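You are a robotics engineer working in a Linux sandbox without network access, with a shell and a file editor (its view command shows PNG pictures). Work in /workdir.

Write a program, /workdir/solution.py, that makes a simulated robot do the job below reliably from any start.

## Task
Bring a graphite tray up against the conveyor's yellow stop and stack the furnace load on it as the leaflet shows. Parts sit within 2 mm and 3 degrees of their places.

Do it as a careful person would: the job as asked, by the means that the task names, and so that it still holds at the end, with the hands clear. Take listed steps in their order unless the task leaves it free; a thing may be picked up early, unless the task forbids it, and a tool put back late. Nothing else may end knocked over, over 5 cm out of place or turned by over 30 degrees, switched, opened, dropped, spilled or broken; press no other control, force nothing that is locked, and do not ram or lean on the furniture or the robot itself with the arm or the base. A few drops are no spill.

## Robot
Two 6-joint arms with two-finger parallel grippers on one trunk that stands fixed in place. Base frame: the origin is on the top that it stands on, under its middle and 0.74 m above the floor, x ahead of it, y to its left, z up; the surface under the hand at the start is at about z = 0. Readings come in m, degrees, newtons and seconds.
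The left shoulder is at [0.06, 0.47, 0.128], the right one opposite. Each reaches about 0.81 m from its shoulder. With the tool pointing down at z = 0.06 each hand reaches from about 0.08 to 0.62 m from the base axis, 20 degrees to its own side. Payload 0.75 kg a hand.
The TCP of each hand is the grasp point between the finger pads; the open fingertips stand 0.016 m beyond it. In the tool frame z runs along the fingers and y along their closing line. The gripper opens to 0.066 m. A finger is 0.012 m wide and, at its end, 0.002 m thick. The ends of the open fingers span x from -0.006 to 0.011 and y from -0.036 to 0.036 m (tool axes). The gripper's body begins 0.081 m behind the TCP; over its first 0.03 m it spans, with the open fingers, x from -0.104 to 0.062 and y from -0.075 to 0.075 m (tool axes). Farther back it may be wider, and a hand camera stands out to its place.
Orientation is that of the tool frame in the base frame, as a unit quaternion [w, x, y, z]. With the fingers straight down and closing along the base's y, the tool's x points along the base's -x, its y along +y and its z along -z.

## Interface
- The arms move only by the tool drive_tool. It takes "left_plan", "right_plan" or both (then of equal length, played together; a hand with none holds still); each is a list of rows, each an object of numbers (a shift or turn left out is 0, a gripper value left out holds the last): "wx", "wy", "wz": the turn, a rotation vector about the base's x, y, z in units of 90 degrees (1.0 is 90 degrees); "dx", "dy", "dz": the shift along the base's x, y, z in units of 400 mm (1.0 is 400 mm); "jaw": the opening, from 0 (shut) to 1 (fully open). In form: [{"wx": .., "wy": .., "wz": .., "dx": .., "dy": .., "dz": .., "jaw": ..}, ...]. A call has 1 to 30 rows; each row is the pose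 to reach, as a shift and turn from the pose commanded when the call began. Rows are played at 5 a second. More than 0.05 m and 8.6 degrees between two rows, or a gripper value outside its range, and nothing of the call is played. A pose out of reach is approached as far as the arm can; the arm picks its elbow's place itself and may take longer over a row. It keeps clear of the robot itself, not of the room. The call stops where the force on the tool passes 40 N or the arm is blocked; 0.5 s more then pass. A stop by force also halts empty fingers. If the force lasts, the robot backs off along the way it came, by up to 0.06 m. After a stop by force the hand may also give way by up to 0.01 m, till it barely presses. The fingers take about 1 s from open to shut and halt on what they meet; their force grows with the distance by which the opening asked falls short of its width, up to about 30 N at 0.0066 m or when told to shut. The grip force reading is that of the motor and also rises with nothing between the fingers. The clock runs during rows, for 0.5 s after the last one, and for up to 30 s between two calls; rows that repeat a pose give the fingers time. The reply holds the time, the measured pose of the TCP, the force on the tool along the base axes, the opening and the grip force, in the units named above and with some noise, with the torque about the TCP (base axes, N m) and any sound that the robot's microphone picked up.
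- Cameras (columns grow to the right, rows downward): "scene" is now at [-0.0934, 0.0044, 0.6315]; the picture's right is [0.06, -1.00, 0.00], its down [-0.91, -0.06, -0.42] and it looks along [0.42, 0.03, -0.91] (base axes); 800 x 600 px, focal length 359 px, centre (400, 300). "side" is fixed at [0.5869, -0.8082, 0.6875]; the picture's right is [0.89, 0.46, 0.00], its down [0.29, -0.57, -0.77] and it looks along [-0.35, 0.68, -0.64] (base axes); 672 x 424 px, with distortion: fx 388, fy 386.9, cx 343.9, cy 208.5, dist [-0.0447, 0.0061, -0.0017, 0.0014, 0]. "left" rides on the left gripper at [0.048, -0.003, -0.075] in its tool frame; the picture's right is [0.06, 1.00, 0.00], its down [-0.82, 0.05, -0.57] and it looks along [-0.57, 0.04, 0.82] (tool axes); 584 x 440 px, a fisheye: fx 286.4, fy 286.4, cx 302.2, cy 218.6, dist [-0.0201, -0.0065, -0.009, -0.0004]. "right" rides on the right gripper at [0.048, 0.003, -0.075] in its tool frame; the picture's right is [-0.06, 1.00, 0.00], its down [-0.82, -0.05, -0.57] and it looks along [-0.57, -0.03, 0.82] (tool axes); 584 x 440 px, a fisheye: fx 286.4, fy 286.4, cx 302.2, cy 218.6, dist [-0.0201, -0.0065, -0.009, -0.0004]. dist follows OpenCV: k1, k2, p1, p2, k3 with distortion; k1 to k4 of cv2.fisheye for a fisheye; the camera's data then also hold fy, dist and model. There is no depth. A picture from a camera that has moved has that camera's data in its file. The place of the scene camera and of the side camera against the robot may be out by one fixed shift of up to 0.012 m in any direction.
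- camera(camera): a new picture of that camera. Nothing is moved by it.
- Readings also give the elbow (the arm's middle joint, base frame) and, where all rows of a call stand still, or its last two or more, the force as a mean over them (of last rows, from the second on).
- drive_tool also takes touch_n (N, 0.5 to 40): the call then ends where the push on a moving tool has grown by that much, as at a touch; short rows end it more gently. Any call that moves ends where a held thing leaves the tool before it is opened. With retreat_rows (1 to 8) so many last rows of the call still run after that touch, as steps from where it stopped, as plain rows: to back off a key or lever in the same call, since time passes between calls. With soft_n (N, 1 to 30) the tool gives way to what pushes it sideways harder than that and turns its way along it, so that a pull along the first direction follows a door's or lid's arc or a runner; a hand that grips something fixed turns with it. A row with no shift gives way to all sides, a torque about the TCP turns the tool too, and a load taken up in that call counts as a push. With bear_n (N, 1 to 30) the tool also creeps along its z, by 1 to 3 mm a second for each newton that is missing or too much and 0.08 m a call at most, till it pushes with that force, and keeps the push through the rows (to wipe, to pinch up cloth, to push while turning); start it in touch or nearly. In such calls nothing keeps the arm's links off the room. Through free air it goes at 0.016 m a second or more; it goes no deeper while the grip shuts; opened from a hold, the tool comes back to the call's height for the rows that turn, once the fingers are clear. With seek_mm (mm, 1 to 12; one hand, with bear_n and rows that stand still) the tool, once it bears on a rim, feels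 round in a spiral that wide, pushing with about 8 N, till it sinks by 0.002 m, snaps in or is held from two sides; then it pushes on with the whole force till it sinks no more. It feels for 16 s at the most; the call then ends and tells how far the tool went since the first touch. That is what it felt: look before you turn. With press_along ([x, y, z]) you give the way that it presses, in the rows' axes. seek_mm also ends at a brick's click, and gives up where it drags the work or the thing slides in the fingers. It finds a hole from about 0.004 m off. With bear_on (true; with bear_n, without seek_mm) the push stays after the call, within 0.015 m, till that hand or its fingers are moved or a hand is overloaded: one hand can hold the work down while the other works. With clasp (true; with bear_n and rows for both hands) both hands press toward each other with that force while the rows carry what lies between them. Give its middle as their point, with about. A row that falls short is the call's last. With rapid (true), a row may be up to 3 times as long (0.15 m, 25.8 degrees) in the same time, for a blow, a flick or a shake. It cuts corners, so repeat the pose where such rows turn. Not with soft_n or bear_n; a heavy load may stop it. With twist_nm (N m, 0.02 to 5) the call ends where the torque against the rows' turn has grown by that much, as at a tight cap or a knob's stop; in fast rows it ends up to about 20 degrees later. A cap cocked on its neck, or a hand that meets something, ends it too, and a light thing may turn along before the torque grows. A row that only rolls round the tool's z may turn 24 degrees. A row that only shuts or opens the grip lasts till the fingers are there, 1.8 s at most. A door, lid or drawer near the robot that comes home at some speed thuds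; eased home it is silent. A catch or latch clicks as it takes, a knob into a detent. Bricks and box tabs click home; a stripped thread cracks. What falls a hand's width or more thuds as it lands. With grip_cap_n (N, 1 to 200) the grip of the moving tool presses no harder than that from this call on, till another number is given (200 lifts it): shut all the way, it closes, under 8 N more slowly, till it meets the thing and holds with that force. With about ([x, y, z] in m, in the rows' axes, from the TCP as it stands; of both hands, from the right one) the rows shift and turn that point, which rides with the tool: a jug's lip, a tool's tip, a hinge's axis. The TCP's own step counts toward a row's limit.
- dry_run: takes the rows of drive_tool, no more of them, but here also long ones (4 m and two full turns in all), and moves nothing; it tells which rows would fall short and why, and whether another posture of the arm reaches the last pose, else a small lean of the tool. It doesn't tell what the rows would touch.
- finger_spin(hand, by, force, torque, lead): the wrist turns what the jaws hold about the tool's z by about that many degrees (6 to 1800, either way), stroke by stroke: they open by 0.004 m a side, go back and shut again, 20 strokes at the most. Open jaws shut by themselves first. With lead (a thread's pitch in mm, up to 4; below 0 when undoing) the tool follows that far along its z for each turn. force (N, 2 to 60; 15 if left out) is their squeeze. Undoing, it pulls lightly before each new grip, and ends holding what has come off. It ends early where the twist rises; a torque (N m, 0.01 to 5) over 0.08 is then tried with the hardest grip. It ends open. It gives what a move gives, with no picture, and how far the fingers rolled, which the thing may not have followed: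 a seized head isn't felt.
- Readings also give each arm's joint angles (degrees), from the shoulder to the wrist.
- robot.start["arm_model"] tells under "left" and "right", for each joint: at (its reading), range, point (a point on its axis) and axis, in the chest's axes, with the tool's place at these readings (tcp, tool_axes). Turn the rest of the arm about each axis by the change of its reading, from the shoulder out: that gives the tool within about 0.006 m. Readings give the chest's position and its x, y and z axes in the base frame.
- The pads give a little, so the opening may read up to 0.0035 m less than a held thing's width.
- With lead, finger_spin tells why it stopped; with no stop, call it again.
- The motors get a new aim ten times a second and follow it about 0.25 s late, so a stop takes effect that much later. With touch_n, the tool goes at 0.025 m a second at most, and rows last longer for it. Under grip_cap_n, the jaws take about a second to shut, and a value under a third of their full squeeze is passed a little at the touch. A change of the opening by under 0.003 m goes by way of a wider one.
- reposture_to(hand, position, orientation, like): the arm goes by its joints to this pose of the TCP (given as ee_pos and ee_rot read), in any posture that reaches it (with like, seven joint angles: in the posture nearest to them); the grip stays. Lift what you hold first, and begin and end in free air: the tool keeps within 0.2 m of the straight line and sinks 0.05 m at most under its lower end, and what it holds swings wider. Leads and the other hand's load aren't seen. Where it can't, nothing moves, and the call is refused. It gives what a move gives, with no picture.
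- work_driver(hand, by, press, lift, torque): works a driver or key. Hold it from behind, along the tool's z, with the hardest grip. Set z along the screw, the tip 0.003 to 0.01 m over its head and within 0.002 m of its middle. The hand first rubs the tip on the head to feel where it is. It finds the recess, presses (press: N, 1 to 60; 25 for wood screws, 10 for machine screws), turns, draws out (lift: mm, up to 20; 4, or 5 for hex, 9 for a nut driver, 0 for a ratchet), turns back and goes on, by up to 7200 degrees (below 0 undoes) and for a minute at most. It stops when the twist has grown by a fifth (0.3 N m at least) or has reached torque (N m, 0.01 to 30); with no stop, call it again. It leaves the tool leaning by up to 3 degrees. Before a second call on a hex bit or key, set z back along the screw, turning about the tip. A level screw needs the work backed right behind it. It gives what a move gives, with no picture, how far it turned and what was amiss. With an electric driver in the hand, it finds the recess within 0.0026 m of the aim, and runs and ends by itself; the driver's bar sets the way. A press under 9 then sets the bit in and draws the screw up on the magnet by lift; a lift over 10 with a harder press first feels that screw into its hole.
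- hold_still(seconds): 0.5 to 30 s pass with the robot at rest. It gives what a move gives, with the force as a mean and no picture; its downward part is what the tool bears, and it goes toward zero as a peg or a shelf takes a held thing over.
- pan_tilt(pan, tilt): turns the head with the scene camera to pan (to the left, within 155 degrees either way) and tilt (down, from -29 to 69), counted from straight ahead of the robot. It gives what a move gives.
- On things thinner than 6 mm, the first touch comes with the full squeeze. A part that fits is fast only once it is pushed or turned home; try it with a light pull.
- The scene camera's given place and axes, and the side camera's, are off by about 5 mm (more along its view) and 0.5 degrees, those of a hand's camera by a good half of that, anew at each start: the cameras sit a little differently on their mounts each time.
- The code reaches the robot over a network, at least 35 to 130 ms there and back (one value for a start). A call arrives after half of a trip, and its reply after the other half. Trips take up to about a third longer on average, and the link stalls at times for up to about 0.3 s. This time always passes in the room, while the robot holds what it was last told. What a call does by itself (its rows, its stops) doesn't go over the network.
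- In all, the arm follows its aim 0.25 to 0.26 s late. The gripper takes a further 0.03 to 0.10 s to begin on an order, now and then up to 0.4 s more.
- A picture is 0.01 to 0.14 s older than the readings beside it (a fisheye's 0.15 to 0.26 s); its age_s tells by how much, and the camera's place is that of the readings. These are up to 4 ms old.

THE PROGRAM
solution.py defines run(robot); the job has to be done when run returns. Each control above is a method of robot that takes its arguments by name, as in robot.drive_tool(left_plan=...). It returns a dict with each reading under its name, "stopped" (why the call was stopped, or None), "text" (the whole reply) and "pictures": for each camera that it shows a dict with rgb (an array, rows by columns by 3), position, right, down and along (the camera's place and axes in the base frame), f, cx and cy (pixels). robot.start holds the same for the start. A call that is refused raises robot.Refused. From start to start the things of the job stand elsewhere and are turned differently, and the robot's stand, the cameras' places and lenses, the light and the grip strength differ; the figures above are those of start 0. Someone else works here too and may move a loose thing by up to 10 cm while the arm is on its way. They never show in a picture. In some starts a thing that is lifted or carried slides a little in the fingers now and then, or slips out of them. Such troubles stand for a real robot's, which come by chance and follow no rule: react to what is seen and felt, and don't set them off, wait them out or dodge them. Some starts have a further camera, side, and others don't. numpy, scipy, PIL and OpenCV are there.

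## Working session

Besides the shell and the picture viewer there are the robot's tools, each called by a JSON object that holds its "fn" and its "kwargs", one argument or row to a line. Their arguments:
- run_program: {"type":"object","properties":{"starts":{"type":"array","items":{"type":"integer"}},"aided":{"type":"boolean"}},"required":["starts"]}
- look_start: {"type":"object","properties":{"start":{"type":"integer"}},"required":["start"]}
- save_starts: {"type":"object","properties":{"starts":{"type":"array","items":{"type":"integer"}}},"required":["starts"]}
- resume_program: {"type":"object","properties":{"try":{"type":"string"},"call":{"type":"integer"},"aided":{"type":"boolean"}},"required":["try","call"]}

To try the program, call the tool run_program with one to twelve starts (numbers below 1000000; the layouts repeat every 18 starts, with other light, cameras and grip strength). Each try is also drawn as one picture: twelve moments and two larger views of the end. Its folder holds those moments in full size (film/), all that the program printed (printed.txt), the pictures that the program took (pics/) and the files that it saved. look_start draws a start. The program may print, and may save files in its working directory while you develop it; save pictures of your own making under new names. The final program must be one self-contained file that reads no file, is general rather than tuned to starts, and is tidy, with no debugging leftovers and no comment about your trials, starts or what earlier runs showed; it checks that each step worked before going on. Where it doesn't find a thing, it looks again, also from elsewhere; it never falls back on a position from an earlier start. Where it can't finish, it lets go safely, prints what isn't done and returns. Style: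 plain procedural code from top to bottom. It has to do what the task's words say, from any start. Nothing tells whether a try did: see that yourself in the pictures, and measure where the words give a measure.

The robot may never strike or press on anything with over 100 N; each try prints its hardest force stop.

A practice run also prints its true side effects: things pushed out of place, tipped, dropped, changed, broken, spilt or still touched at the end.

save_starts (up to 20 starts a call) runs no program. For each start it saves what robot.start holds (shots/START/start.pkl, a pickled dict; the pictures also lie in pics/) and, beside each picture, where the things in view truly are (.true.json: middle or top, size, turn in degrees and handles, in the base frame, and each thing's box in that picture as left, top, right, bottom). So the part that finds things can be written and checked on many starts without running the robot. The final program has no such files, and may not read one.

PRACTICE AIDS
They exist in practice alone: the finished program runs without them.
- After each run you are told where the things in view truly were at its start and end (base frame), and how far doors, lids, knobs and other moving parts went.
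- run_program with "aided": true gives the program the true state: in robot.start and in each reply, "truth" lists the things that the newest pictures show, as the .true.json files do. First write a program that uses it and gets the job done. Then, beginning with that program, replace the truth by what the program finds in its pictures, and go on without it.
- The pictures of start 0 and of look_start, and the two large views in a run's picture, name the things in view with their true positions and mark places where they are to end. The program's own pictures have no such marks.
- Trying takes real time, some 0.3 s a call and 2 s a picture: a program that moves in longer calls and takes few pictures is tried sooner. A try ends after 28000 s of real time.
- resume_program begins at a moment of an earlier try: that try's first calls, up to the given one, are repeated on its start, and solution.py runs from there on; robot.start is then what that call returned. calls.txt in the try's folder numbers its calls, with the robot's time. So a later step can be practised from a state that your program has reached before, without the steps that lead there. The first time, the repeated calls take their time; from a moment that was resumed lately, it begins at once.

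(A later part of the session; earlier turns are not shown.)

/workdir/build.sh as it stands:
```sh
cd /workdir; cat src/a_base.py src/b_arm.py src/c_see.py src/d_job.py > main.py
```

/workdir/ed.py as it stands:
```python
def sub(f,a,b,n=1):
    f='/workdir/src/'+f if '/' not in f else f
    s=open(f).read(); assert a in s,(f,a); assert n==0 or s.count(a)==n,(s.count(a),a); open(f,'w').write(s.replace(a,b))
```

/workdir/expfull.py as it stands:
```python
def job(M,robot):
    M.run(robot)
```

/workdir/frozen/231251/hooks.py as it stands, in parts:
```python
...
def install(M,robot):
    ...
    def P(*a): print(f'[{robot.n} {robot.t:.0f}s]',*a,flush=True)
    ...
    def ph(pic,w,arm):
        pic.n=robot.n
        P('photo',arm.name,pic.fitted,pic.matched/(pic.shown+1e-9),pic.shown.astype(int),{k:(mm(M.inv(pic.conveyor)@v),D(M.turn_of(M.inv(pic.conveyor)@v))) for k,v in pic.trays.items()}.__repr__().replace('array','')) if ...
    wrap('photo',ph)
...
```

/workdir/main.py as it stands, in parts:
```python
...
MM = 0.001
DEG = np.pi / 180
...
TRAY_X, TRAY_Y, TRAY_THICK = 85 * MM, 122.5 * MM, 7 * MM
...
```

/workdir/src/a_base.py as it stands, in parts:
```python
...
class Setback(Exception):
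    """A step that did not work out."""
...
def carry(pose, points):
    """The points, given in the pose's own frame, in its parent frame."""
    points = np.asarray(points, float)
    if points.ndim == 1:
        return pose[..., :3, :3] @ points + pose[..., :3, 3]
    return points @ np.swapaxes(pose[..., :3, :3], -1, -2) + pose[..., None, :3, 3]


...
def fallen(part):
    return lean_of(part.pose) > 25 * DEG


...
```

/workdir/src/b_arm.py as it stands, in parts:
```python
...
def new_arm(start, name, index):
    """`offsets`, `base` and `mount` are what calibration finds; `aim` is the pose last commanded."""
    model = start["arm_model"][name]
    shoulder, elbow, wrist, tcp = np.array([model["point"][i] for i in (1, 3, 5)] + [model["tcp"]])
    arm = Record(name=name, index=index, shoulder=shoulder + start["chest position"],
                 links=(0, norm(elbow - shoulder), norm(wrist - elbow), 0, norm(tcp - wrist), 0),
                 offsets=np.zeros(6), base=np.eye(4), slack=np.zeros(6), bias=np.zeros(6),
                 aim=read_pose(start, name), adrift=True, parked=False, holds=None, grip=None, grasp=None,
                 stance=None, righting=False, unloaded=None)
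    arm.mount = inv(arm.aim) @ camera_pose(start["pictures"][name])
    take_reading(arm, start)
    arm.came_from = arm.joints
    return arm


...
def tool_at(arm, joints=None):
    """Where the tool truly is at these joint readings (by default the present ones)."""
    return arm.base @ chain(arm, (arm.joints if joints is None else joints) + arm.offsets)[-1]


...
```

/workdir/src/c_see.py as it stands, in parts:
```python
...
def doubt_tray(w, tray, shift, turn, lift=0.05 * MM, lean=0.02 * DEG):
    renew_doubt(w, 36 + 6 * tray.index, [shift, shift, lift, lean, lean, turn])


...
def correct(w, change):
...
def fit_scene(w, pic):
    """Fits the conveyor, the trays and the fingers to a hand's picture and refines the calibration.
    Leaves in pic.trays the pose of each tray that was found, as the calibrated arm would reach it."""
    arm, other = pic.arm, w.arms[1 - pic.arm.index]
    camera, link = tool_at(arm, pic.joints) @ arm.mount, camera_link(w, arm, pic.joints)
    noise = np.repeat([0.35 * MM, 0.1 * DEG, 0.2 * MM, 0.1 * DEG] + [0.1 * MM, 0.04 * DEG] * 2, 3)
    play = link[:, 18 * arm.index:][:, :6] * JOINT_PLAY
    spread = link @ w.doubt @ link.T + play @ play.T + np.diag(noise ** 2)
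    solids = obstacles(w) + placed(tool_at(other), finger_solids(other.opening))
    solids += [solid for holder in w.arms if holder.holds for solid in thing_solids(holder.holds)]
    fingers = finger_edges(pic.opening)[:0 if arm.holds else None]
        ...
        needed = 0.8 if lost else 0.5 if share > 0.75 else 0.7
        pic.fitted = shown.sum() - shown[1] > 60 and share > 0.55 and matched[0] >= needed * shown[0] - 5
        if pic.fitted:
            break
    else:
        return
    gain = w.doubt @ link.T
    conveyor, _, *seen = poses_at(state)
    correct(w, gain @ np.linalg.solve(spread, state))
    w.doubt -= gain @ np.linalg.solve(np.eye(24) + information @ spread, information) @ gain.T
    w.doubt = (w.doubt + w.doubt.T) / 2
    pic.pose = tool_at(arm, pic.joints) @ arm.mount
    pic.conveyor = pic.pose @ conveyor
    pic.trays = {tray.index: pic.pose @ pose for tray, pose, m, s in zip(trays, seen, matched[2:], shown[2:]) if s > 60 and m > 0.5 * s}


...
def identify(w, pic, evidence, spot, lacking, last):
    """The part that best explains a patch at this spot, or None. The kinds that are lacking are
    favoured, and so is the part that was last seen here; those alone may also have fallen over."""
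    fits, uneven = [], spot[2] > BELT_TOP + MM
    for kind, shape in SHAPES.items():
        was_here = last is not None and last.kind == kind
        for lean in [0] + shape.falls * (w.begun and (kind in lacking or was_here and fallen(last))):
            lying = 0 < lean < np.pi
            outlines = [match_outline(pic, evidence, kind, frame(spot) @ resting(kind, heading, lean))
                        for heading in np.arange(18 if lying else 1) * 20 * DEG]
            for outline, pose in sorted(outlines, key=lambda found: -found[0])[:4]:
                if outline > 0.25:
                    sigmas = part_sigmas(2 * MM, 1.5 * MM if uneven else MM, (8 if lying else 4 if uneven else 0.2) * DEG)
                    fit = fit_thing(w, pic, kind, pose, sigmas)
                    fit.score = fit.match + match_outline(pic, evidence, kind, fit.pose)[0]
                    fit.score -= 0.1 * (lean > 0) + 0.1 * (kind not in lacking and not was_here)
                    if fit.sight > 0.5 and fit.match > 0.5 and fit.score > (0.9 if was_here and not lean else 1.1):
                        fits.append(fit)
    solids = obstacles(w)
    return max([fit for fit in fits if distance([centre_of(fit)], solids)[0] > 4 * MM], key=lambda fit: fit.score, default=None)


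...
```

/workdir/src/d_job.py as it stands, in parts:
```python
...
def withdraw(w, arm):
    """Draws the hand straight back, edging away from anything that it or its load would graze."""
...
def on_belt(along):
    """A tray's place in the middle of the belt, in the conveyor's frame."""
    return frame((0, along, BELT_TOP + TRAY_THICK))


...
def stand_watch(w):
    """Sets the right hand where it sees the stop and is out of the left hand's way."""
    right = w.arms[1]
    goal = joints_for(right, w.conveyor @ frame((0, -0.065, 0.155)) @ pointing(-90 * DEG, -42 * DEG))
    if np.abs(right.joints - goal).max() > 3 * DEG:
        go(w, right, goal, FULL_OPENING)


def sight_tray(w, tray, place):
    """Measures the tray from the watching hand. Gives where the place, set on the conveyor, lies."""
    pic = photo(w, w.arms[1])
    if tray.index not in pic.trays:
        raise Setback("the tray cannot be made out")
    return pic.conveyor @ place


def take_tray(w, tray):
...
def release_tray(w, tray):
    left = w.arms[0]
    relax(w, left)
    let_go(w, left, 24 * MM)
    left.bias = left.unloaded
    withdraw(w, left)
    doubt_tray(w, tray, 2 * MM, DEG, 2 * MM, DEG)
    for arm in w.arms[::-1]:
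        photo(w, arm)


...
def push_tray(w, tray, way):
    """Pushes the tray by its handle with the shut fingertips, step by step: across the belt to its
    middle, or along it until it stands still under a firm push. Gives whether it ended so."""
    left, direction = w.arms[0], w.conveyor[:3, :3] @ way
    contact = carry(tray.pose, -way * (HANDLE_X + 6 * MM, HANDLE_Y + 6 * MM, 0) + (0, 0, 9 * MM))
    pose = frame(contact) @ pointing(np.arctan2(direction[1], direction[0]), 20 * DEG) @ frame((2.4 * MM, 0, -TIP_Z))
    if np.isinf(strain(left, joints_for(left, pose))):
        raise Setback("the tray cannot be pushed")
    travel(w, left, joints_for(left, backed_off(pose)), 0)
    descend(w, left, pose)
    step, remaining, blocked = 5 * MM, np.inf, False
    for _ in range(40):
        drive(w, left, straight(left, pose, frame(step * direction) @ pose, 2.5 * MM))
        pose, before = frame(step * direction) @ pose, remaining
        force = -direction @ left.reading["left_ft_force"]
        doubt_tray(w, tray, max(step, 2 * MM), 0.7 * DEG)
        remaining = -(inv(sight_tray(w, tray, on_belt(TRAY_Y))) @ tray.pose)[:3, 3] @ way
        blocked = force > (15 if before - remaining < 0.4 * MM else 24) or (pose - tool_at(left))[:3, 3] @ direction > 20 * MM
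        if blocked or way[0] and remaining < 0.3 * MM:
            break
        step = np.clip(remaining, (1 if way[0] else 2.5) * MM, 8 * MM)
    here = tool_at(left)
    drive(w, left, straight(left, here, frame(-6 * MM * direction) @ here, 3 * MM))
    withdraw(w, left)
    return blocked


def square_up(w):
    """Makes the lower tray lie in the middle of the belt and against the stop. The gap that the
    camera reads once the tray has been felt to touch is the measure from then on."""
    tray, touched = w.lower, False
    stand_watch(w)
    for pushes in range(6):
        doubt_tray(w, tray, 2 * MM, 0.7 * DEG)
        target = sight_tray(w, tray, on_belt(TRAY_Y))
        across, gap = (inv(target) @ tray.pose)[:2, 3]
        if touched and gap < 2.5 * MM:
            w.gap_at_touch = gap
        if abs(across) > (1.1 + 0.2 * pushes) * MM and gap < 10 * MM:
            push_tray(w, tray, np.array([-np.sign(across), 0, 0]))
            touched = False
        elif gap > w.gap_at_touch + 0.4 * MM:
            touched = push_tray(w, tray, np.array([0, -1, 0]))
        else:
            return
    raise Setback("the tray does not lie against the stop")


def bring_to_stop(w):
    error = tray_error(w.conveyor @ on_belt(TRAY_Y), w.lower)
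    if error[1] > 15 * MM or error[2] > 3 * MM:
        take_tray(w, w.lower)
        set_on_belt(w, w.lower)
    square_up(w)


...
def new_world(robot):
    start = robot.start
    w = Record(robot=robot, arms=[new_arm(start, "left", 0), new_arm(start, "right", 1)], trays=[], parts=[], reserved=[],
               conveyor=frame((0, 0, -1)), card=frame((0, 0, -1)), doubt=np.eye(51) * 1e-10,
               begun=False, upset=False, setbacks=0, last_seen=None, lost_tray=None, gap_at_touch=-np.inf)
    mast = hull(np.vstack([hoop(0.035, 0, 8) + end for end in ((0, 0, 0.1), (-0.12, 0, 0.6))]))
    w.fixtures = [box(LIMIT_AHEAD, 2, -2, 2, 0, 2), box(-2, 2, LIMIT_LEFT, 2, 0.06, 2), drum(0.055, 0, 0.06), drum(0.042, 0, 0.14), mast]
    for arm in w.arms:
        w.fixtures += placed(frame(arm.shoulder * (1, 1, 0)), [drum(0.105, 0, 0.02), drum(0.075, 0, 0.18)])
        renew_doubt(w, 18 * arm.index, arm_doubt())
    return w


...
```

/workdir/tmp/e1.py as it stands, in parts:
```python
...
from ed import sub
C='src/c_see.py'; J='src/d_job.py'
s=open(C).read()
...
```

{"fn": "run_program", "kwargs": {
  "starts": [36,40,41,43],
  "aided": true
}}

```text
start 36: the program ran to its end; ended at 214 s after 108 calls; force stops 0; side effects: none; picture: runs/012_start36/film.png
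truly, at the start (base frame, m): pocketed graphite tray middle [0.3, 0.115, 0.06], turned -89.0 degrees; pocketed graphite tray middle [0.3, 0.398, 0.06], turned -91.0 degrees; thick iron ring middle [0.259, -0.205, 0.007], turned -65.0 degrees; flanged iron bush middle [0.482, -0.214, 0.011], turned -36.0 degrees; thick iron ring middle [0.132, -0.152, 0.007], turned 174.0 degrees; flanged iron bush middle [0.133, -0.36, 0.011], turned 28.0 degrees; thick iron ring middle [0.241, -0.386, 0.007], turned -3.0 degrees; flanged iron bush middle [0.524, -0.361, 0.011], turned 65.0 degrees; thick iron ring middle [0.382, -0.226, 0.007], turned 37.0 degrees; flanged iron bush middle [0.475, -0.48, 0.011], turned -104.0 degrees; thick iron ring middle [0.411, -0.164, 0.007], turned 154.0 degrees; flanged iron bush middle [0.156, -0.229, 0.011], turned -54.0 degrees; thick iron ring middle [0.374, -0.313, 0.007], turned 77.0 degrees; flanged iron bush middle [0.434, -0.37, 0.011], turned -7.0 degrees; ceramic post middle [0.318, -0.312, 0.02], turned -16.0 degrees; ceramic post middle [0.318, -0.37, 0.02], turned -54.0 degrees
truly, at the end (base frame, m): pocketed graphite tray middle [0.299, 0.029, 0.06], turned -90.0 degrees; pocketed graphite tray middle [0.3, 0.398, 0.06], turned -91.0 degrees; thick iron ring middle [0.259, -0.205, 0.007], turned -65.0 degrees; flanged iron bush middle [0.482, -0.214, 0.011], turned -36.0 degrees; thick iron ring middle [0.132, -0.152, 0.007], turned 174.0 degrees; flanged iron bush middle [0.133, -0.36, 0.011], turned 28.0 degrees; thick iron ring middle [0.241, -0.386, 0.007], turned -3.0 degrees; flanged iron bush middle [0.524, -0.361, 0.011], turned 65.0 degrees; thick iron ring middle [0.382, -0.226, 0.007], turned 37.0 degrees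; flanged iron bush middle [0.475, -0.48, 0.011], turned -104.0 degrees; thick iron ring middle [0.411, -0.164, 0.007], turned 154.0 degrees; flanged iron bush middle [0.156, -0.229, 0.011], turned -54.0 degrees; thick iron ring middle [0.374, -0.313, 0.007], turned 77.0 degrees; flanged iron bush middle [0.434, -0.37, 0.011], turned -7.0 degrees; ceramic post middle [0.318, -0.312, 0.02], turned -16.0 degrees; ceramic post middle [0.318, -0.37, 0.02], turned -54.0 degrees
                      ~~~~~~~~~~~~^~~~~~~~~~~~~~~~~~~~~~~~~~~~~~~~~~~~~~~~~~~~~~~~~~~~~~~~~~~~~~
TypeError: can't multiply sequence by non-int of type 'numpy.bool'

start 40: the program ran to its end; ended at 273 s after 121 calls; force stops 0; side effects: none; picture: runs/012_start40/film.png
truly, at the start (base frame, m): pocketed graphite tray middle [0.3, 0.165, 0.06], turned -89.0 degrees; pocketed graphite tray middle [0.3, 0.448, 0.06], turned -91.0 degrees; thick iron ring middle [0.226, -0.187, 0.007], turned 127.0 degrees; flanged iron bush middle [0.408, -0.176, 0.011], turned -10.0 degrees; thick iron ring middle [0.106, -0.076, 0.007], turned -85.0 degrees; flanged iron bush middle [0.429, -0.242, 0.011], turned 94.0 degrees; thick iron ring middle [0.109, -0.269, 0.007], turned 20.0 degrees; flanged iron bush middle [0.322, -0.391, 0.011], turned 65.0 degrees; thick iron ring middle [0.327, -0.088, 0.007], turned 112.0 degrees; flanged iron bush middle [0.484, -0.035, 0.011], turned 13.0 degrees; thick iron ring middle [0.347, -0.21, 0.007], turned -175.0 degrees; flanged iron bush middle [0.324, -0.445, 0.011], turned -178.0 degrees; thick iron ring middle [0.283, -0.158, 0.007], turned 35.0 degrees; flanged iron bush middle [0.479, -0.098, 0.011], turned -55.0 degrees; ceramic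 post middle [0.478, -0.409, 0.02], turned 112.0 degrees; ceramic post middle [0.164, 0.018, 0.02], turned -38.0 degrees
truly, at the end (base frame, m): pocketed graphite tray middle [0.297, 0.079, 0.06], turned -90.0 degrees; pocketed graphite tray middle [0.3, 0.448, 0.06], turned -91.0 degrees; thick iron ring middle [0.226, -0.187, 0.007], turned 127.0 degrees; flanged iron bush middle [0.408, -0.176, 0.011], turned -10.0 degrees; thick iron ring middle [0.106, -0.076, 0.007], turned -85.0 degrees; flanged iron bush middle [0.429, -0.242, 0.011], turned 94.0 degrees; thick iron ring middle [0.109, -0.269, 0.007], turned 20.0 degrees; flanged iron bush middle [0.322, -0.391, 0.011], turned 65.0 degrees; thick iron ring middle [0.327, -0.088, 0.007], turned 112.0 degrees; flanged iron bush middle [0.484, -0.035, 0.011], turned 13.0 degrees; thick iron ring middle [0.347, -0.21, 0.007], turned -175.0 degrees; flanged iron bush middle [0.324, -0.445, 0.011], turned -178.0 degrees; thick iron ring middle [0.283, -0.158, 0.007], turned 35.0 degrees; flanged iron bush middle [0.479, -0.098, 0.011], turned -55.0 degrees; ceramic post middle [0.478, -0.409, 0.02], turned 112.0 degrees; ceramic post middle [0.164, 0.018, 0.02], turned -38.0 degrees
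                      ~~~~~~~~~~~~^~~~~~~~~~~~~~~~~~~~~~~~~~~~~~~~~~~~~~~~~~~~~~~~~~~~~~~~~~~~~~
TypeError: can't multiply sequence by non-int of type 'numpy.bool'

start 41: the program ran to its end; ended at 426 s after 168 calls; force stops 0; side effects: none; picture: runs/012_start41/film.png
truly, at the start (base frame, m): pocketed graphite tray middle [0.3, 0.065, 0.06], turned -89.0 degrees; pocketed graphite tray middle [0.3, 0.348, 0.06], turned -91.0 degrees; thick iron ring middle [0.135, -0.171, 0.007], turned -69.0 degrees; flanged iron bush middle [0.414, -0.27, 0.011], turned 44.0 degrees; thick iron ring middle [0.168, -0.284, 0.007], turned -144.0 degrees; flanged iron bush middle [0.551, -0.517, 0.011], turned 25.0 degrees; thick iron ring middle [0.133, -0.347, 0.007], turned -61.0 degrees; flanged iron bush middle [0.438, -0.382, 0.011], turned 80.0 degrees; thick iron ring middle [0.259, -0.202, 0.007], turned -161.0 degrees; flanged iron bush middle [0.433, 0.05, 0.011], turned 90.0 degrees; thick iron ring middle [0.302, -0.267, 0.007], turned 154.0 degrees; flanged iron bush middle [0.1, -0.049, 0.011], turned 160.0 degrees; thick iron ring middle [0.298, -0.388, 0.007], turned 29.0 degrees; flanged iron bush middle [0.202, -0.355, 0.011], turned 108.0 degrees; ceramic post middle [0.233, -0.536, 0.02], turned -36.0 degrees; ceramic post middle [0.308, -0.471, 0.02], turned -60.0 degrees
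truly, at the end (base frame, m): pocketed graphite tray middle [0.3, -0.021, 0.06], turned -90.0 degrees; pocketed graphite tray middle [0.3, 0.348, 0.06], turned -91.0 degrees; thick iron ring middle [0.135, -0.171, 0.007], turned -69.0 degrees; flanged iron bush middle [0.414, -0.27, 0.011], turned 44.0 degrees; thick iron ring middle [0.168, -0.284, 0.007], turned -144.0 degrees; flanged iron bush middle [0.551, -0.517, 0.011], turned 25.0 degrees; thick iron ring middle [0.133, -0.347, 0.007], turned -61.0 degrees; flanged iron bush middle [0.438, -0.382, 0.011], turned 80.0 degrees; thick iron ring middle [0.259, -0.202, 0.007], turned -161.0 degrees; flanged iron bush middle [0.126, 0.022, 0.011], turned 90.0 degrees; thick iron ring middle [0.302, -0.267, 0.007], turned 154.0 degrees; flanged iron bush middle [0.1, -0.049, 0.011], turned 160.0 degrees; thick iron ring middle [0.298, -0.388, 0.007], turned 29.0 degrees; flanged iron bush middle [0.202, -0.355, 0.011], turned 108.0 degrees; ceramic post middle [0.233, -0.536, 0.02], turned -36.0 degrees; ceramic post middle [0.308, -0.471, 0.02], turned -60.0 degrees
                      ~~~~~~~~~~~~^~~~~~~~~~~~~~~~~~~~~~~~~~~~~~~~~~~~~~~~~~~~~~~~~~~~~~~~~~~~~~
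TypeError: can't multiply sequence by non-int of type 'numpy.bool'

start 43: the program ran to its end; ended at 219 s after 105 calls; force stops 0; side effects: none; picture: runs/012_start43/film.png
truly, at the start (base frame, m): pocketed graphite tray middle [0.3, 0.115, 0.06], turned -89.0 degrees; pocketed graphite tray middle [0.3, 0.398, 0.06], turned -91.0 degrees; thick iron ring middle [0.075, -0.187, 0.007], turned -10.0 degrees; flanged iron bush middle [0.577, -0.31, 0.011], turned 161.0 degrees; thick iron ring middle [0.151, -0.224, 0.007], turned 161.0 degrees; flanged iron bush middle [0.177, -0.157, 0.011], turned -132.0 degrees; thick iron ring middle [0.047, -0.323, 0.007], turned -81.0 degrees; flanged iron bush middle [0.489, -0.445, 0.011], turned -147.0 degrees; thick iron ring middle [0.213, -0.233, 0.007], turned 144.0 degrees; flanged iron bush middle [0.238, -0.328, 0.011], turned -125.0 degrees; thick iron ring middle [0.411, -0.261, 0.007], turned 172.0 degrees; flanged iron bush middle [0.529, -0.179, 0.011], turned 40.0 degrees; thick iron ring middle [0.157, -0.371, 0.007], turned 103.0 degrees; flanged iron bush middle [0.496, -0.337, 0.011], turned -114.0 degrees; ceramic post middle [0.532, -0.101, 0.02], turned 149.0 degrees; ceramic post middle [0.369, -0.146, 0.02], turned 104.0 degrees
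truly, at the end (base frame, m): pocketed graphite tray middle [0.298, 0.03, 0.06], turned -90.0 degrees; pocketed graphite tray middle [0.3, 0.398, 0.06], turned -91.0 degrees; thick iron ring middle [0.075, -0.187, 0.007], turned -10.0 degrees; flanged iron bush middle [0.577, -0.31, 0.011], turned 161.0 degrees; thick iron ring middle [0.151, -0.224, 0.007], turned 161.0 degrees; flanged iron bush middle [0.177, -0.157, 0.011], turned -132.0 degrees; thick iron ring middle [0.047, -0.323, 0.007], turned -81.0 degrees; flanged iron bush middle [0.489, -0.445, 0.011], turned -147.0 degrees; thick iron ring middle [0.213, -0.233, 0.007], turned 144.0 degrees; flanged iron bush middle [0.238, -0.328, 0.011], turned -125.0 degrees; thick iron ring middle [0.411, -0.261, 0.007], turned 172.0 degrees; flanged iron bush middle [0.529, -0.179, 0.011], turned 40.0 degrees; thick iron ring middle [0.157, -0.371, 0.007], turned 103.0 degrees; flanged iron bush middle [0.496, -0.337, 0.011], turned -114.0 degrees; ceramic post middle [0.532, -0.101, 0.02], turned 149.0 degrees; ceramic post middle [0.369, -0.146, 0.02], turned 104.0 degrees
                      ~~~~~~~~~~~~^~~~~~~~~~~~~~~~~~~~~~~~~~~~~~~~~~~~~~~~~~~~~~~~~~~~~~~~~~~~~~
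TypeError: can't multiply sequence by non-int of type 'numpy.bool'
```

```bash
cd /workdir; for s in 36 40 41 43; do echo == $s; grep -E "PUSH|SIGHT|TRAY SET|SQUARE|Setback|LOWERED tray|SURVEY" runs/012_start$s/log.txt | cut -c1-170; done
```

```text
== 36
[44 103s] SURVEY 16 bbbbbbpppprrrrrr
[63 144s] LOWERED tray [ 0.51  1.07 -0.28] lean [ 0.41 -0.1 ] tool 1 F [-1.7, 2.5, 4.4]
[68 149s] TRAY SET [  0.14 129.82  52.85] [ 0.1   0.17 -0.27] ([300, 37, 60], 0, -90.0)
[68 149s] SQUARE_UP
[69 149s] SIGHT [1.95 9.15 2.35] [ 0.28  0.02 -0.63] tool [304.59  30.43 118.09] F [0.1, -1.7, -3.2] ([300, 37, 60], 0, -90.0)
[69 149s] PUSH [-1.  0.  0.]
[75 164s] SIGHT [1.6  9.16 2.67] [ 0.31  0.05 -0.52] tool [322.04  31.25  72.17] F [8.0, -9.9, 0.2] ([300, 37, 60], 0, -90.0)
[77 166s] SIGHT [1.33 8.97 2.47] [ 0.3   0.07 -0.47] tool [321.    31.23  72.4 ] F [8.8, -9.1, -0.7] ([300, 37, 60], 0, -90.0)
[79 168s] SIGHT [1.2  8.91 2.33] [ 0.3   0.1  -0.46] tool [321.05  31.32  72.6 ] F [8.8, -9.8, -0.4] ([300, 37, 60], 0, -90.0)
[81 169s] SIGHT [0.82 8.8  2.2 ] [ 0.3   0.12 -0.47] tool [320.89  31.91  72.9 ] F [9.8, -9.6, -0.2] ([300, 37, 60], 0, -90.0)
[83 171s] SIGHT [0.26 8.77 2.1 ] [ 0.3   0.13 -0.46] tool [320.25  32.8   72.7 ] F [9.4, -10.2, -0.1] ([299, 37, 60], 0, -90.0)
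[86 175s] SIGHT [0.28 8.76 2.13] [ 0.32  0.16 -0.54] tool [344.    32.26 123.88] F [-7.8, 9.0, -1.9] ([299, 37, 60], 0, -90.0)
[86 175s] PUSH [ 0 -1  0]
[92 188s] SIGHT [0.17 8.63 2.29] [ 0.33  0.13 -0.49] tool [307.09  75.74  76.75] F [-3.5, 6.4, -0.7] ([299, 37, 60], 0, -90.0)
[94 190s] SIGHT [0.37 2.47 2.37] [ 0.45  0.16 -0.57] tool [308.65  68.92  75.97] F [-3.1, 7.5, 0.2] ([299, 30, 60], 0, -90.0)
[96 192s] SIGHT [0.3  2.06 2.25] [ 0.43  0.16 -0.55] tool [309.35  68.56  75.67] F [-3.8, 8.1, -0.1] ([299, 30, 60], 0, -90.0)
[98 194s] SIGHT [-0.23  1.45  2.12] [ 0.4   0.17 -0.15] tool [310.25  67.71  74.71] F [-3.9, 10.7, -1.5] ([299, 29, 60], 0, -90.0)
[100 195s] SIGHT [-0.28  1.36  2.01] [ 0.38  0.17 -0.13] tool [312.39  67.89  74.51] F [-4.8, 12.8, 1.1] ([299, 29, 60], 0, -90.0)
[102 197s] SIGHT [-0.36  1.35  1.91] [ 0.37  0.17 -0.13] tool [314.09  67.06  74.89] F [-6.5, 16.8, 2.3] ([299, 29, 60], 0, -90.0)
[105 201s] SIGHT [-0.43  1.31  1.85] [ 0.36  0.17 -0.11] tool [314.92  88.31 119.86] F [-0.4, -0.7, -3.3] ([299, 29, 60], 0, -90.0)
== 40
[56 150s] SURVEY 16 bbbbbbpppprrrrrr
[77 199s] LOWERED tray [ 0.12 -0.1  -0.23] lean [ 0.69 -0.15] tool 1 F [-5.3, 7.0, 0.8]
[82 204s] TRAY SET [  0.45 128.68  52.61] [-0.02  0.03  0.23] ([301, 85, 60], 0, -90.0)
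[82 204s] SQUARE_UP
[83 204s] SIGHT [5.17 8.6  1.27] [ 0.24 -0.13 -0.51] tool [304.95  80.18 120.04] F [0.0, -0.1, -3.2] ([301, 85, 60], 0, -90.0)
[83 204s] PUSH [-1.  0.  0.]
[90 222s] SIGHT [4.9  8.24 0.83] [ 0.19 -0.06 -0.47] tool [320.93  80.8   73.01] F [6.2, -8.0, -0.5] ([301, 85, 60], 0, -90.0)
[92 224s] SIGHT [3.44 8.1  0.64] [ 0.17 -0.03 -0.46] tool [319.32  82.78  72.21] F [8.0, -8.1, -0.1] ([300, 85, 60], 0, -90.0)
[94 225s] SIGHT [1.24 8.07 0.46] [ 0.16 -0.01 -0.44] tool [317.19  84.27  73.42] F [7.7, -8.2, -2.1] ([298, 85, 60], 0, -90.0)
[96 227s] SIGHT [0.84 7.94 0.33] [ 0.14 -0.01 -0.39] tool [317.09  84.07  73.65] F [7.8, -6.9, -0.1] ([297, 85, 60], 0, -90.0)
[98 229s] SIGHT [0.   7.77 0.2 ] [ 0.12  0.02 -0.38] tool [316.56  84.57  72.22] F [7.5, -7.1, -1.4] ([297, 85, 60], 0, -90.0)
[101 234s] SIGHT [-0.07  7.64  0.07] [ 0.11  0.02 -0.4 ] tool [342.47  83.53 119.65] F [-6.4, 7.5, -2.9] ([297, 85, 60], 0, -90.0)
[101 234s] PUSH [ 0 -1  0]
[107 248s] SIGHT [-0.2   7.47  0.03] [ 0.11  0.02 -0.38] tool [301.66 127.44  73.81] F [-4.0, 6.5, 0.2] ([297, 85, 60], 0, -90.0)
[109 250s] SIGHT [-0.19  1.55 -0.06] [ 0.09  0.02 -0.46] tool [303.56 121.89  74.83] F [-3.1, 6.0, -0.7] ([297, 79, 60], 0, -90.0)
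[111 252s] SIGHT [-0.29  1.47 -0.09] [ 0.08  0.02 -0.47] tool [304.41 121.76  74.19] F [-4.0, 7.9, -1.1] ([297, 79, 60], 0, -90.0)
[113 254s] SIGHT [-0.4   1.38 -0.13] [ 0.08  0.03 -0.45] tool [304.96 121.62  73.85] F [-6.0, 11.2, 1.0] ([297, 79, 60], 0, -90.0)
[115 255s] SIGHT [-0.51  1.35 -0.15] [ 0.08  0.03 -0.43] tool [305.58 121.67  73.9 ] F [-7.2, 15.5, 2.7] ([297, 79, 60], 0, -90.0)
[118 260s] SIGHT [-0.69  1.29 -0.21] [ 0.07  0.03 -0.39] tool [310.2  143.58 118.72] F [-0.2, -0.3, -3.3] ([297, 79, 60], 0, -90.0)
== 41
[95 265s] SURVEY 16 bbbbbpppprrrrrrr
[139 379s] LOWERED tray [-0.29  1.14 -0.97] lean [ 0.29 -0.62] tool 2 F [-3.9, 8.3, 1.4]
[144 384s] TRAY SET [  0.02 129.52  52.86] [-0.01  0.1   0.04] ([300, -13, 60], 0, -90.0)
[144 384s] SQUARE_UP
[145 384s] SIGHT [ 0.11  8.35 -0.14] [-0.05  0.21 -0.06] tool [298.17 -24.97 129.19] F [-4.8, 9.1, -2.7] ([300, -13, 60], 0, -90.0)
[145 384s] PUSH [ 0 -1  0]
[152 398s] SIGHT [ 0.2   8.32 -0.01] [ 0.01  0.23 -0.12] tool [294.9   27.59  76.65] F [-3.2, 5.9, 0.0] ([300, -13, 60], 0, -90.0)
[154 400s] SIGHT [0.54 3.06 0.27] [ 0.14  0.25 -0.32] tool [297.2   21.55  77.04] F [-3.5, 7.1, -0.1] ([300, -19, 60], 0, -90.0)
[156 402s] SIGHT [0.53 1.59 0.25] [ 0.13  0.25 -0.32] tool [298.27  20.16  75.66] F [-2.9, 9.5, -1.1] ([300, -20, 60], 0, -90.0)
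[158 404s] SIGHT [0.26 1.21 0.21] [ 0.11  0.24 -0.12] tool [299.71  19.65  74.89] F [-2.5, 9.3, 1.0] ([300, -21, 60], 0, -90.0)
[160 406s] SIGHT [0.25 1.17 0.2 ] [ 0.11  0.24 -0.13] tool [300.65  19.7   74.29] F [-3.8, 12.3, -0.2] ([300, -21, 60], 0, -90.0)
[162 408s] SIGHT [0.22 1.13 0.2 ] [ 0.11  0.24 -0.1 ] tool [300.8   18.62  74.96] F [-6.8, 18.3, 2.9] ([300, -21, 60], 0, -90.0)
[165 413s] SIGHT [0.19 1.11 0.16] [ 0.1   0.24 -0.1 ] tool [301.5   41.88 116.88] F [0.7, -1.8, -3.0] ([300, -21, 60], 0, -90.0)
== 43
[40 96s] SURVEY 16 bbbbbbpppprrrrrr
[59 140s] LOWERED tray [-1.03  0.49 -0.54] lean [ 0.54 -0.17] tool 1 F [-3.3, 6.7, 2.1]
[64 146s] TRAY SET [ -1.3  130.29  52.75] [-0.07  0.    0.24] ([299, 37, 60], 0, -90.0)
[64 146s] SQUARE_UP
[65 146s] SIGHT [ 2.74 10.26  1.32] [ 0.17 -0.1  -0.41] tool [295.76  34.9  118.4 ] F [0.2, -0.2, -2.9] ([299, 37, 60], 0, -90.0)
[65 146s] PUSH [ 0 -1  0]
[72 160s] SIGHT [ 2.55 10.08  1.01] [ 0.16 -0.05 -0.37] tool [294.34  81.32  73.99] F [-3.6, 5.5, -0.2] ([299, 37, 60], 0, -90.0)
[74 162s] SIGHT [2.3  4.86 0.87] [ 0.15 -0.03 -0.35] tool [295.87  75.9   72.98] F [-2.8, 6.4, -0.1] ([299, 32, 60], 0, -90.0)
[76 164s] SIGHT [2.36 1.77 0.73] [ 0.13 -0.01 -0.5 ] tool [296.69  73.08  72.38] F [-4.2, 9.1, 0.1] ([299, 29, 60], 0, -90.0)
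[78 166s] SIGHT [2.18 1.65 0.62] [ 0.11 -0.   -0.49] tool [297.13  73.    72.1 ] F [-5.9, 13.2, 1.1] ([299, 29, 60], 0, -90.0)
[80 167s] SIGHT [2.01 1.58 0.56] [ 0.11  0.01 -0.47] tool [298.45  73.2   70.83] F [-7.2, 16.5, 2.6] ([299, 29, 60], 0, -90.0)
[83 173s] SIGHT [1.83 1.57 0.43] [ 0.09  0.01 -0.44] tool [297.35  95.58 111.59] F [-0.4, -0.1, -4.7] ([299, 29, 60], 0, -90.0)
[83 173s] PUSH [-1.  0.  0.]
[89 187s] SIGHT [1.45 1.49 0.2 ] [ 0.04  0.02 -0.32] tool [310.29  28.84  72.74] F [8.6, -9.9, -0.2] ([299, 29, 60], 0, -90.0)
[91 189s] SIGHT [1.23 1.44 0.14] [ 0.03  0.02 -0.31] tool [310.28  29.73  72.85] F [7.1, -8.8, 0.3] ([299, 29, 60], 0, -90.0)
[93 191s] SIGHT [1.15 1.38 0.11] [ 0.03  0.03 -0.3 ] tool [310.29  29.81  73.26] F [7.7, -7.2, -0.4] ([299, 29, 60], 0, -90.0)
[95 192s] SIGHT [0.67 1.35 0.07] [ 0.03  0.03 -0.26] tool [309.79  30.5   72.96] F [9.5, -9.7, 1.0] ([299, 30, 60], 0, -90.0)
[97 194s] SIGHT [ 0.3   1.28 -0.02] [ 0.02  0.04 -0.27] tool [309.59  30.79  73.16] F [8.1, -9.3, -0.6] ([298, 30, 60], 0, -90.0)
[100 199s] SIGHT [ 0.29  1.28 -0.  ] [ 0.04  0.06 -0.33] tool [332.83  32.3  121.99] F [-8.7, 9.3, -3.4] ([298, 30, 60], 0, -90.0)
```

```bash
cd /workdir; for s in 36 40 43; do echo == $s; awk '/SURVEY/{f=1} f' runs/012_start$s/log.txt | grep -E "photo|PUSH|TRAY SET|CAL" | cut -c1-150 | head -24; grep CAL runs/012_start$s/log.txt| cut -c1-200; done
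```

```text
== 36
[46 108s] photo right True [0.98 0.77 0.91] [229  77 131] {1: (([  0.12, 208.31,  52.95]), ([-0.02,  0.04,  0.99]))}
[48 113s] photo left True [0.95 0.75 0.77] [308  77 203] {1: (([ -0.03, 207.42,  52.62]), ([-0.07,  0.05,  1.07]))}
[53 123s] photo left True [0.94 0.72 0.73] [154  77 110] {1: (([ -0.07, 207.19,  52.73]), ([-0.04,  0.03,  0.93]))}
[59 134s] photo right True [0.97 0.77 0.91] [167  77 214] {1: (([  2.58, 128.57,  76.04]), ([-0.89, -0.18, -0.1 ]))}
[67 149s] photo right True [0.97 0.75 0.78] [228  77 171] {1: (([  0.18, 129.99,  53.52]), ([ 0.58,  0.32, -0.18]))}
[68 149s] photo left True [0.96 0.74 0.77] [180  77 125] {1: (([  0.13, 129.82,  52.78]), ([ 0.08,  0.17, -0.27]))}
[68 149s] TRAY SET [  0.14 129.82  52.85] [ 0.1   0.17 -0.27] ([300, 37, 60], 0, -90.0)
[69 149s] photo right True [0.97 0.75 0.74] [228  77 174] {1: (([  0.27, 129.96,  52.91]), ([ 0.12,  0.18, -0.33]))}
[69 149s] PUSH [-1.  0.  0.]
[75 164s] photo right True [0.98 0.75 0.75] [228  77 174] {1: (([  0.2 , 129.95,  52.92]), ([ 0.12,  0.18, -0.28]))}
[77 166s] photo right True [0.98 0.74 0.76] [228  77 174] {1: (([  0.12, 129.88,  52.94]), ([ 0.12,  0.18, -0.24]))}
[79 168s] photo right True [0.98 0.75 0.76] [228  77 174] {1: (([  0.11, 129.9 ,  52.94]), ([ 0.12,  0.18, -0.24]))}
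[81 169s] photo right True [0.98 0.75 0.75] [228  77 174] {1: (([ -0.16, 129.87,  52.95]), ([ 0.12,  0.18, -0.26]))}
[83 171s] photo right True [0.98 0.76 0.75] [228  77 174] {1: (([ -0.63, 129.93,  52.96]), ([ 0.12,  0.18, -0.27]))}
[86 175s] photo right True [0.98 0.76 0.75] [228  77 174] {1: (([ -0.59, 129.96,  52.96]), ([ 0.12,  0.18, -0.34]))}
[86 175s] PUSH [ 0 -1  0]
[92 188s] photo right True [0.98 0.75 0.76] [227  77 175] {1: (([ -0.64, 129.85,  52.99]), ([ 0.13,  0.18, -0.29]))}
[94 190s] photo right True [0.98 0.76 0.85] [228  77 136] {1: (([ -0.42, 123.71,  52.86]), ([ 0.11,  0.18, -0.37]))}
[96 192s] photo right True [0.98 0.75 0.84] [228  77 136] {1: (([ -0.43, 123.35,  52.85]), ([ 0.11,  0.18, -0.37]))}
[98 194s] photo right True [0.98 0.78 0.84] [228  77 137] {1: (([ -0.9 , 122.79,  52.85]), ([0.12, 0.18, 0.03]))}
[100 195s] photo right True [0.98 0.76 0.84] [228  77 137] {1: (([ -0.91, 122.77,  52.84]), ([0.11, 0.18, 0.03]))}
[102 197s] photo right True [0.98 0.76 0.84] [229  77 137] {1: (([ -0.94, 122.79,  52.84]), ([0.11, 0.18, 0.03]))}
[105 201s] photo right True [0.98 0.76 0.84] [229  77 137] {1: (([ -0.98, 122.8 ,  52.83]), ([0.11, 0.19, 0.04]))}
[108 214s] photo left False [0.99 0.77 0.86] [18 77 26] {}
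[18 30s] CAL left [93, 85, 96, 96, 92] [-1.18 -0.01 -0.46  0.33 -2.34 -6.05] mount [ 43.79  -4.65 -76.7 ] base [ 0.69  1.1  -2.37] [-0.02  0.31 -0.05]
[27 54s] CAL right [94, 94, 93, 95] [ 1.27  0.37 -0.16 -6.76 -0.3  -2.97] mount [ 44.93   4.73 -77.72] base [-3.04  3.4  -2.57] [0.05 0.38 0.05]
== 40
[59 161s] photo right True [0.97 0.75 0.91] [216  77 127] {0: (([  0.14, 208.2 ,  52.96]), ([-0.03,  0.04,  0.98]))}
[61 166s] photo left True [0.93 0.78 0.88] [310  77 199] {0: (([ -0.08, 207.11,  52.49]), ([-0.03,  0.02,  1.11]))}
[67 177s] photo left True [0.95 0.72 0.79] [138  77 121] {0: (([ -0.21, 207.21,  52.65]), ([-0.02,  0.01,  0.95]))}
[73 188s] photo right True [0.97 0.77 0.93] [162  77 210] {0: (([  2.15, 130.03,  75.32]), ([-0.21, -0.51,  0.26]))}
[81 204s] photo right True [0.97 0.76 0.85] [219  77 115] {0: (([  0.43, 128.96,  52.42]), ([0.1 , 0.24, 0.33]))}
[82 204s] photo left True [0.85 0.78 0.86] [180  77 129] {0: (([  0.45, 128.67,  52.64]), ([-0.03,  0.02,  0.23]))}
[82 204s] TRAY SET [  0.45 128.68  52.61] [-0.02  0.03  0.23] ([301, 85, 60], 0, -90.0)
[83 204s] photo right True [0.97 0.76 0.86] [219  77 117] {0: (([  0.52, 128.75,  52.57]), ([-0.01,  0.03,  0.21]))}
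[83 204s] PUSH [-1.  0.  0.]
[90 222s] photo right True [0.98 0.76 0.86] [218  77 116] {0: (([  0.51, 128.71,  52.58]), ([-0.01,  0.03,  0.22]))}
[92 224s] photo right True [0.98 0.76 0.87] [218  77 116] {0: (([ -0.57, 128.76,  52.57]), ([-0.01,  0.03,  0.17]))}
[94 225s] photo right True [0.98 0.75 0.86] [218  77 118] {0: (([ -2.49, 128.87,  52.55]), ([-0.01,  0.03,  0.16]))}
[96 227s] photo right True [0.98 0.76 0.86] [218  77 118] {0: (([ -2.63, 128.88,  52.54]), ([-0.01,  0.03,  0.18]))}
[98 229s] photo right True [0.98 0.76 0.87] [218  77 118] {0: (([ -3.26, 128.82,  52.54]), ([-0.  ,  0.03,  0.16]))}
[101 234s] photo right True [0.98 0.75 0.85] [218  77 118] {0: (([ -3.18, 128.8 ,  52.52]), ([-0.  ,  0.03,  0.13]))}
[101 234s] PUSH [ 0 -1  0]
[107 248s] photo right True [0.98 0.76 0.84] [218  77 118] {0: (([ -3.18, 128.75,  52.53]), ([-0.  ,  0.03,  0.13]))}
[109 250s] photo right True [0.98 0.75 0.83] [218  77 123] {0: (([ -2.95, 122.92,  52.55]), ([-0.  ,  0.03,  0.03]))}
[111 252s] photo right True [0.98 0.76 0.83] [218  77 123] {0: (([ -2.91, 122.89,  52.55]), ([-0.  ,  0.03, -0.01]))}
[113 254s] photo right True [0.98 0.76 0.83] [218  77 123] {0: (([ -2.9 , 122.87,  52.55]), ([-0.  ,  0.03, -0.  ]))}
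[115 255s] photo right True [0.98 0.75 0.83] [218  77 123] {0: (([ -2.89, 122.88,  52.55]), ([-0.  ,  0.03, -0.01]))}
[118 260s] photo right True [0.98 0.76 0.83] [218  77 123] {0: (([ -2.94, 122.88,  52.55]), ([-0.  ,  0.03,  0.01]))}
[121 273s] photo left False [0.98 0.78] [16 77] {}
    note_parts(w, photo(w, arm))
[15 33s] CAL left [96, 91, 96, 97, 95] [-0.56  0.04  0.23 -2.74 -2.78 -2.46] mount [ 44.79  -0.08 -77.81] base [-2.34  1.25 -0.93] [ 0.02 -0.13 -0.02]
[24 58s] CAL right [95, 93, 90, 92] [-1.35  0.11 -0.3   2.74 -0.81 -7.19] mount [ 41.21   4.44 -78.5 ] base [-2.7  -3.71 -4.43] [0.01 0.03 0.  ]
== 43
[43 106s] photo right True [0.97 0.79 0.88] [244  76 134] {0: (([  0.06, 208.27,  52.92]), ([-0.01,  0.03,  0.99]))}
[45 111s] photo left True [0.95 0.75 0.8 ] [299  76 204] {0: (([ -0.09, 207.47,  52.55]), ([-0.07,  0.05,  1.1 ]))}
[50 121s] photo left True [0.97 0.79 0.77] [ 68  76 132] {0: (([ -0.04, 207.6 ,  52.71]), ([-0.04,  0.04,  1.03]))}
[56 132s] photo right True [0.97 0.78 0.9 ] [180  76 248] {0: (([  2.63, 129.33,  77.04]), ([-0.81, -0.73,  0.  ]))}
[63 146s] photo right True [0.97 0.79 0.7 ] [243  76 174] {0: (([ -1.35, 130.61,  52.93]), ([0.25, 0.17, 0.35]))}
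[64 146s] photo left True [0.96 0.79 0.82] [189  76 135] {0: (([ -1.29, 130.25,  52.72]), ([-0.08,  0.  ,  0.23]))}
[64 146s] TRAY SET [ -1.3  130.29  52.75] [-0.07  0.    0.24] ([299, 37, 60], 0, -90.0)
[65 146s] photo right True [0.97 0.79 0.75] [243  76 178] {0: (([ -1.22, 130.74,  52.7 ]), ([-0.06,  0.01,  0.19]))}
[65 146s] PUSH [ 0 -1  0]
[72 160s] photo right True [0.98 0.79 0.78] [243  76 178] {0: (([ -1.22, 130.73,  52.72]), ([-0.05,  0.01,  0.21]))}
[74 162s] photo right True [0.97 0.79 0.83] [243  76 131] {0: (([ -1.13, 125.67,  52.71]), ([-0.05,  0.01,  0.2 ]))}
[76 164s] photo right True [0.97 0.78 0.83] [243  76 131] {0: (([ -0.8 , 122.73,  52.72]), ([-0.05,  0.01,  0.01]))}
[78 166s] photo right True [0.97 0.79 0.83] [243  76 131] {0: (([ -0.78, 122.73,  52.72]), ([-0.05,  0.01,  0.  ]))}
[80 167s] photo right True [0.97 0.79 0.83] [243  76 131] {0: (([ -0.77, 122.75,  52.71]), ([-0.05,  0.01, -0.  ]))}
[83 173s] photo right True [0.97 0.79 0.83] [243  76 131] {0: (([ -0.8 , 122.83,  52.71]), ([-0.05,  0.01,  0.01]))}
[83 173s] PUSH [-1.  0.  0.]
[89 187s] photo right True [0.97 0.79 0.8 ] [243  76 132] {0: (([ -1.01, 122.84,  52.69]), ([-0.04,  0.01,  0.1 ]))}
[91 189s] photo right True [0.97 0.79 0.82] [243  76 132] {0: (([ -1.1 , 122.85,  52.68]), ([-0.04,  0.01,  0.1 ]))}
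[93 191s] photo right True [0.97 0.79 0.81] [243  76 132] {0: (([ -1.08, 122.85,  52.67]), ([-0.04,  0.01,  0.09]))}
[95 192s] photo right True [0.97 0.79 0.8 ] [243  76 132] {0: (([ -1.46, 122.87,  52.67]), ([-0.04,  0.01,  0.12]))}
[97 194s] photo right True [0.98 0.79 0.82] [243  76 132] {0: (([ -1.74, 122.84,  52.66]), ([-0.03,  0.01,  0.09]))}
[100 199s] photo right True [0.97 0.79 0.82] [243  76 132] {0: (([ -1.7 , 122.87,  52.65]), ([-0.04,  0.01,  0.03]))}
[105 219s] photo right True [0.9  0.77] [152  76] {}
    note_parts(w, photo(w, arm))
[15 28s] CAL left [95, 87, 96, 96, 94] [ 0.08  0.16 -0.02  1.76  0.98 -1.17] mount [ 48.68  -4.47 -82.65] base [-1.91 -0.89 -2.22] [0.07 0.13 0.  ]
[24 52s] CAL right [96, 92, 93, 94] [-1.44 -0.12 -0.09  3.37  1.33 -4.36] mount [ 50.28   4.56 -83.46] base [ 1.01 -2.02 -2.71] [ 0.26  0.46 -0.04]
```

```bash
cd /workdir; cat > tmp/e2.py <<'EOF'
import sys; sys.path.insert(0,'/workdir')
from ed import sub
C='src/c_see.py'; J='src/d_job.py'
sub(C,'''        for lean in [0] + shape.falls * (w.begun and (kind in lacking or was_here and fallen(last))):
''','''        may_have_fallen = w.begun and (kind in lacking or was_here and fallen(last))
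        for lean in [0] + (shape.falls if may_have_fallen else []):
''')
sub(J,'''    return pic.conveyor @ place

''','''    return tray.pose @ inv(pic.trays[tray.index]) @ pic.conveyor @ place

''')
sub(J,'''"""Measures the tray from the watching hand. Gives where the place, set on the conveyor, lies."""''','''"""Measures the tray from the watching hand. Gives where a place on the conveyor lies against it."""''')
s=open(J).read()
a=s.index('def square_up('); b=s.index('def bring_to_stop(')
s=s[:a]+'''def square_up(w):
    """Makes the lower tray lie in the middle of the belt and against the stop."""
    tray = w.lower
    stand_watch(w)
    for pushes in range(6):
        doubt_tray(w, tray, 2 * MM, 0.7 * DEG)
        across, gap = (inv(sight_tray(w, tray, on_belt(TRAY_Y))) @ tray.pose)[:2, 3]
        if abs(across) > (1.2 + 0.2 * pushes) * MM and gap < 10 * MM:
            push_tray(w, tray, np.array([-np.sign(across), 0, 0]))
        elif gap > (0.7 + 0.25 * pushes) * MM:
            push_tray(w, tray, np.array([0, -1, 0]))
        else:
            return
    raise Setback("the tray does not lie against the stop")


'''+s[b:]
open(J,'w').write(s)
sub(J,', gap_at_touch=-np.inf)',')')
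sub(J,''' under a firm push. Gives whether it ended so."""''',''' under a firm push."""''')
sub(J,'''    withdraw(w, left)
    return blocked
''','''    withdraw(w, left)
''')
sub(J,'step, remaining, blocked = 5 * MM, np.inf, False','step, remaining = 5 * MM, np.inf')
sub(J,'''        blocked = force > (15 if before - remaining < 0.4 * MM else 24) or (pose - tool_at(left))[:3, 3] @ direction > 20 * MM
        if blocked or way[0] and remaining < 0.3 * MM:
''','''        blocked = force > (15 if before - remaining < 0.4 * MM else 24) or (pose - tool_at(left))[:3, 3] @ direction > 20 * MM
        if blocked or way[0] and remaining < 0.5 * MM:
''')
sub(C,'''    correct(w, gain @ np.linalg.solve(spread, state))
    w.doubt -= gain @ np.linalg.solve(np.eye(24) + information @ spread, information) @ gain.T
''','''    learns = np.full(51, np.abs(pic.joints - arm.pictured_at).max() > 0.2 * DEG)
    learns[36:48], arm.pictured_at = True, pic.joints
    correct(w, learns * (gain @ np.linalg.solve(spread, state)))
    w.doubt -= (learns[:, None] | learns) * (gain @ np.linalg.solve(np.eye(24) + information @ spread, information) @ gain.T)
''')
sub(C,'''    Leaves in pic.trays the pose of each tray that was found, as the calibrated arm would reach it."""''','''    A further picture from the same posture tells about the trays alone. Leaves in pic.trays the pose
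    of each tray that was found, as the calibrated arm would reach it."""''')
sub('src/b_arm.py','stance=None, righting=False, unloaded=None)','stance=None, righting=False, unloaded=None, pictured_at=np.zeros(6))')
sub('/workdir/hooks.py',"""P('photo',arm.name,pic.fitted,""","""P('photo',arm.name,pic.fitted,'off',(M.carry(w.conveyor@M.inv(pic.conveyor),M.tool_at(arm)[:3,3])*1000-mm(M.tool_at(arm))).round(1) if pic.fitted else '',""")
EOF
python3 tmp/e2.py; sh mk.sh expfull.py; python3 -c "import main"
```

```text
(no output)
```

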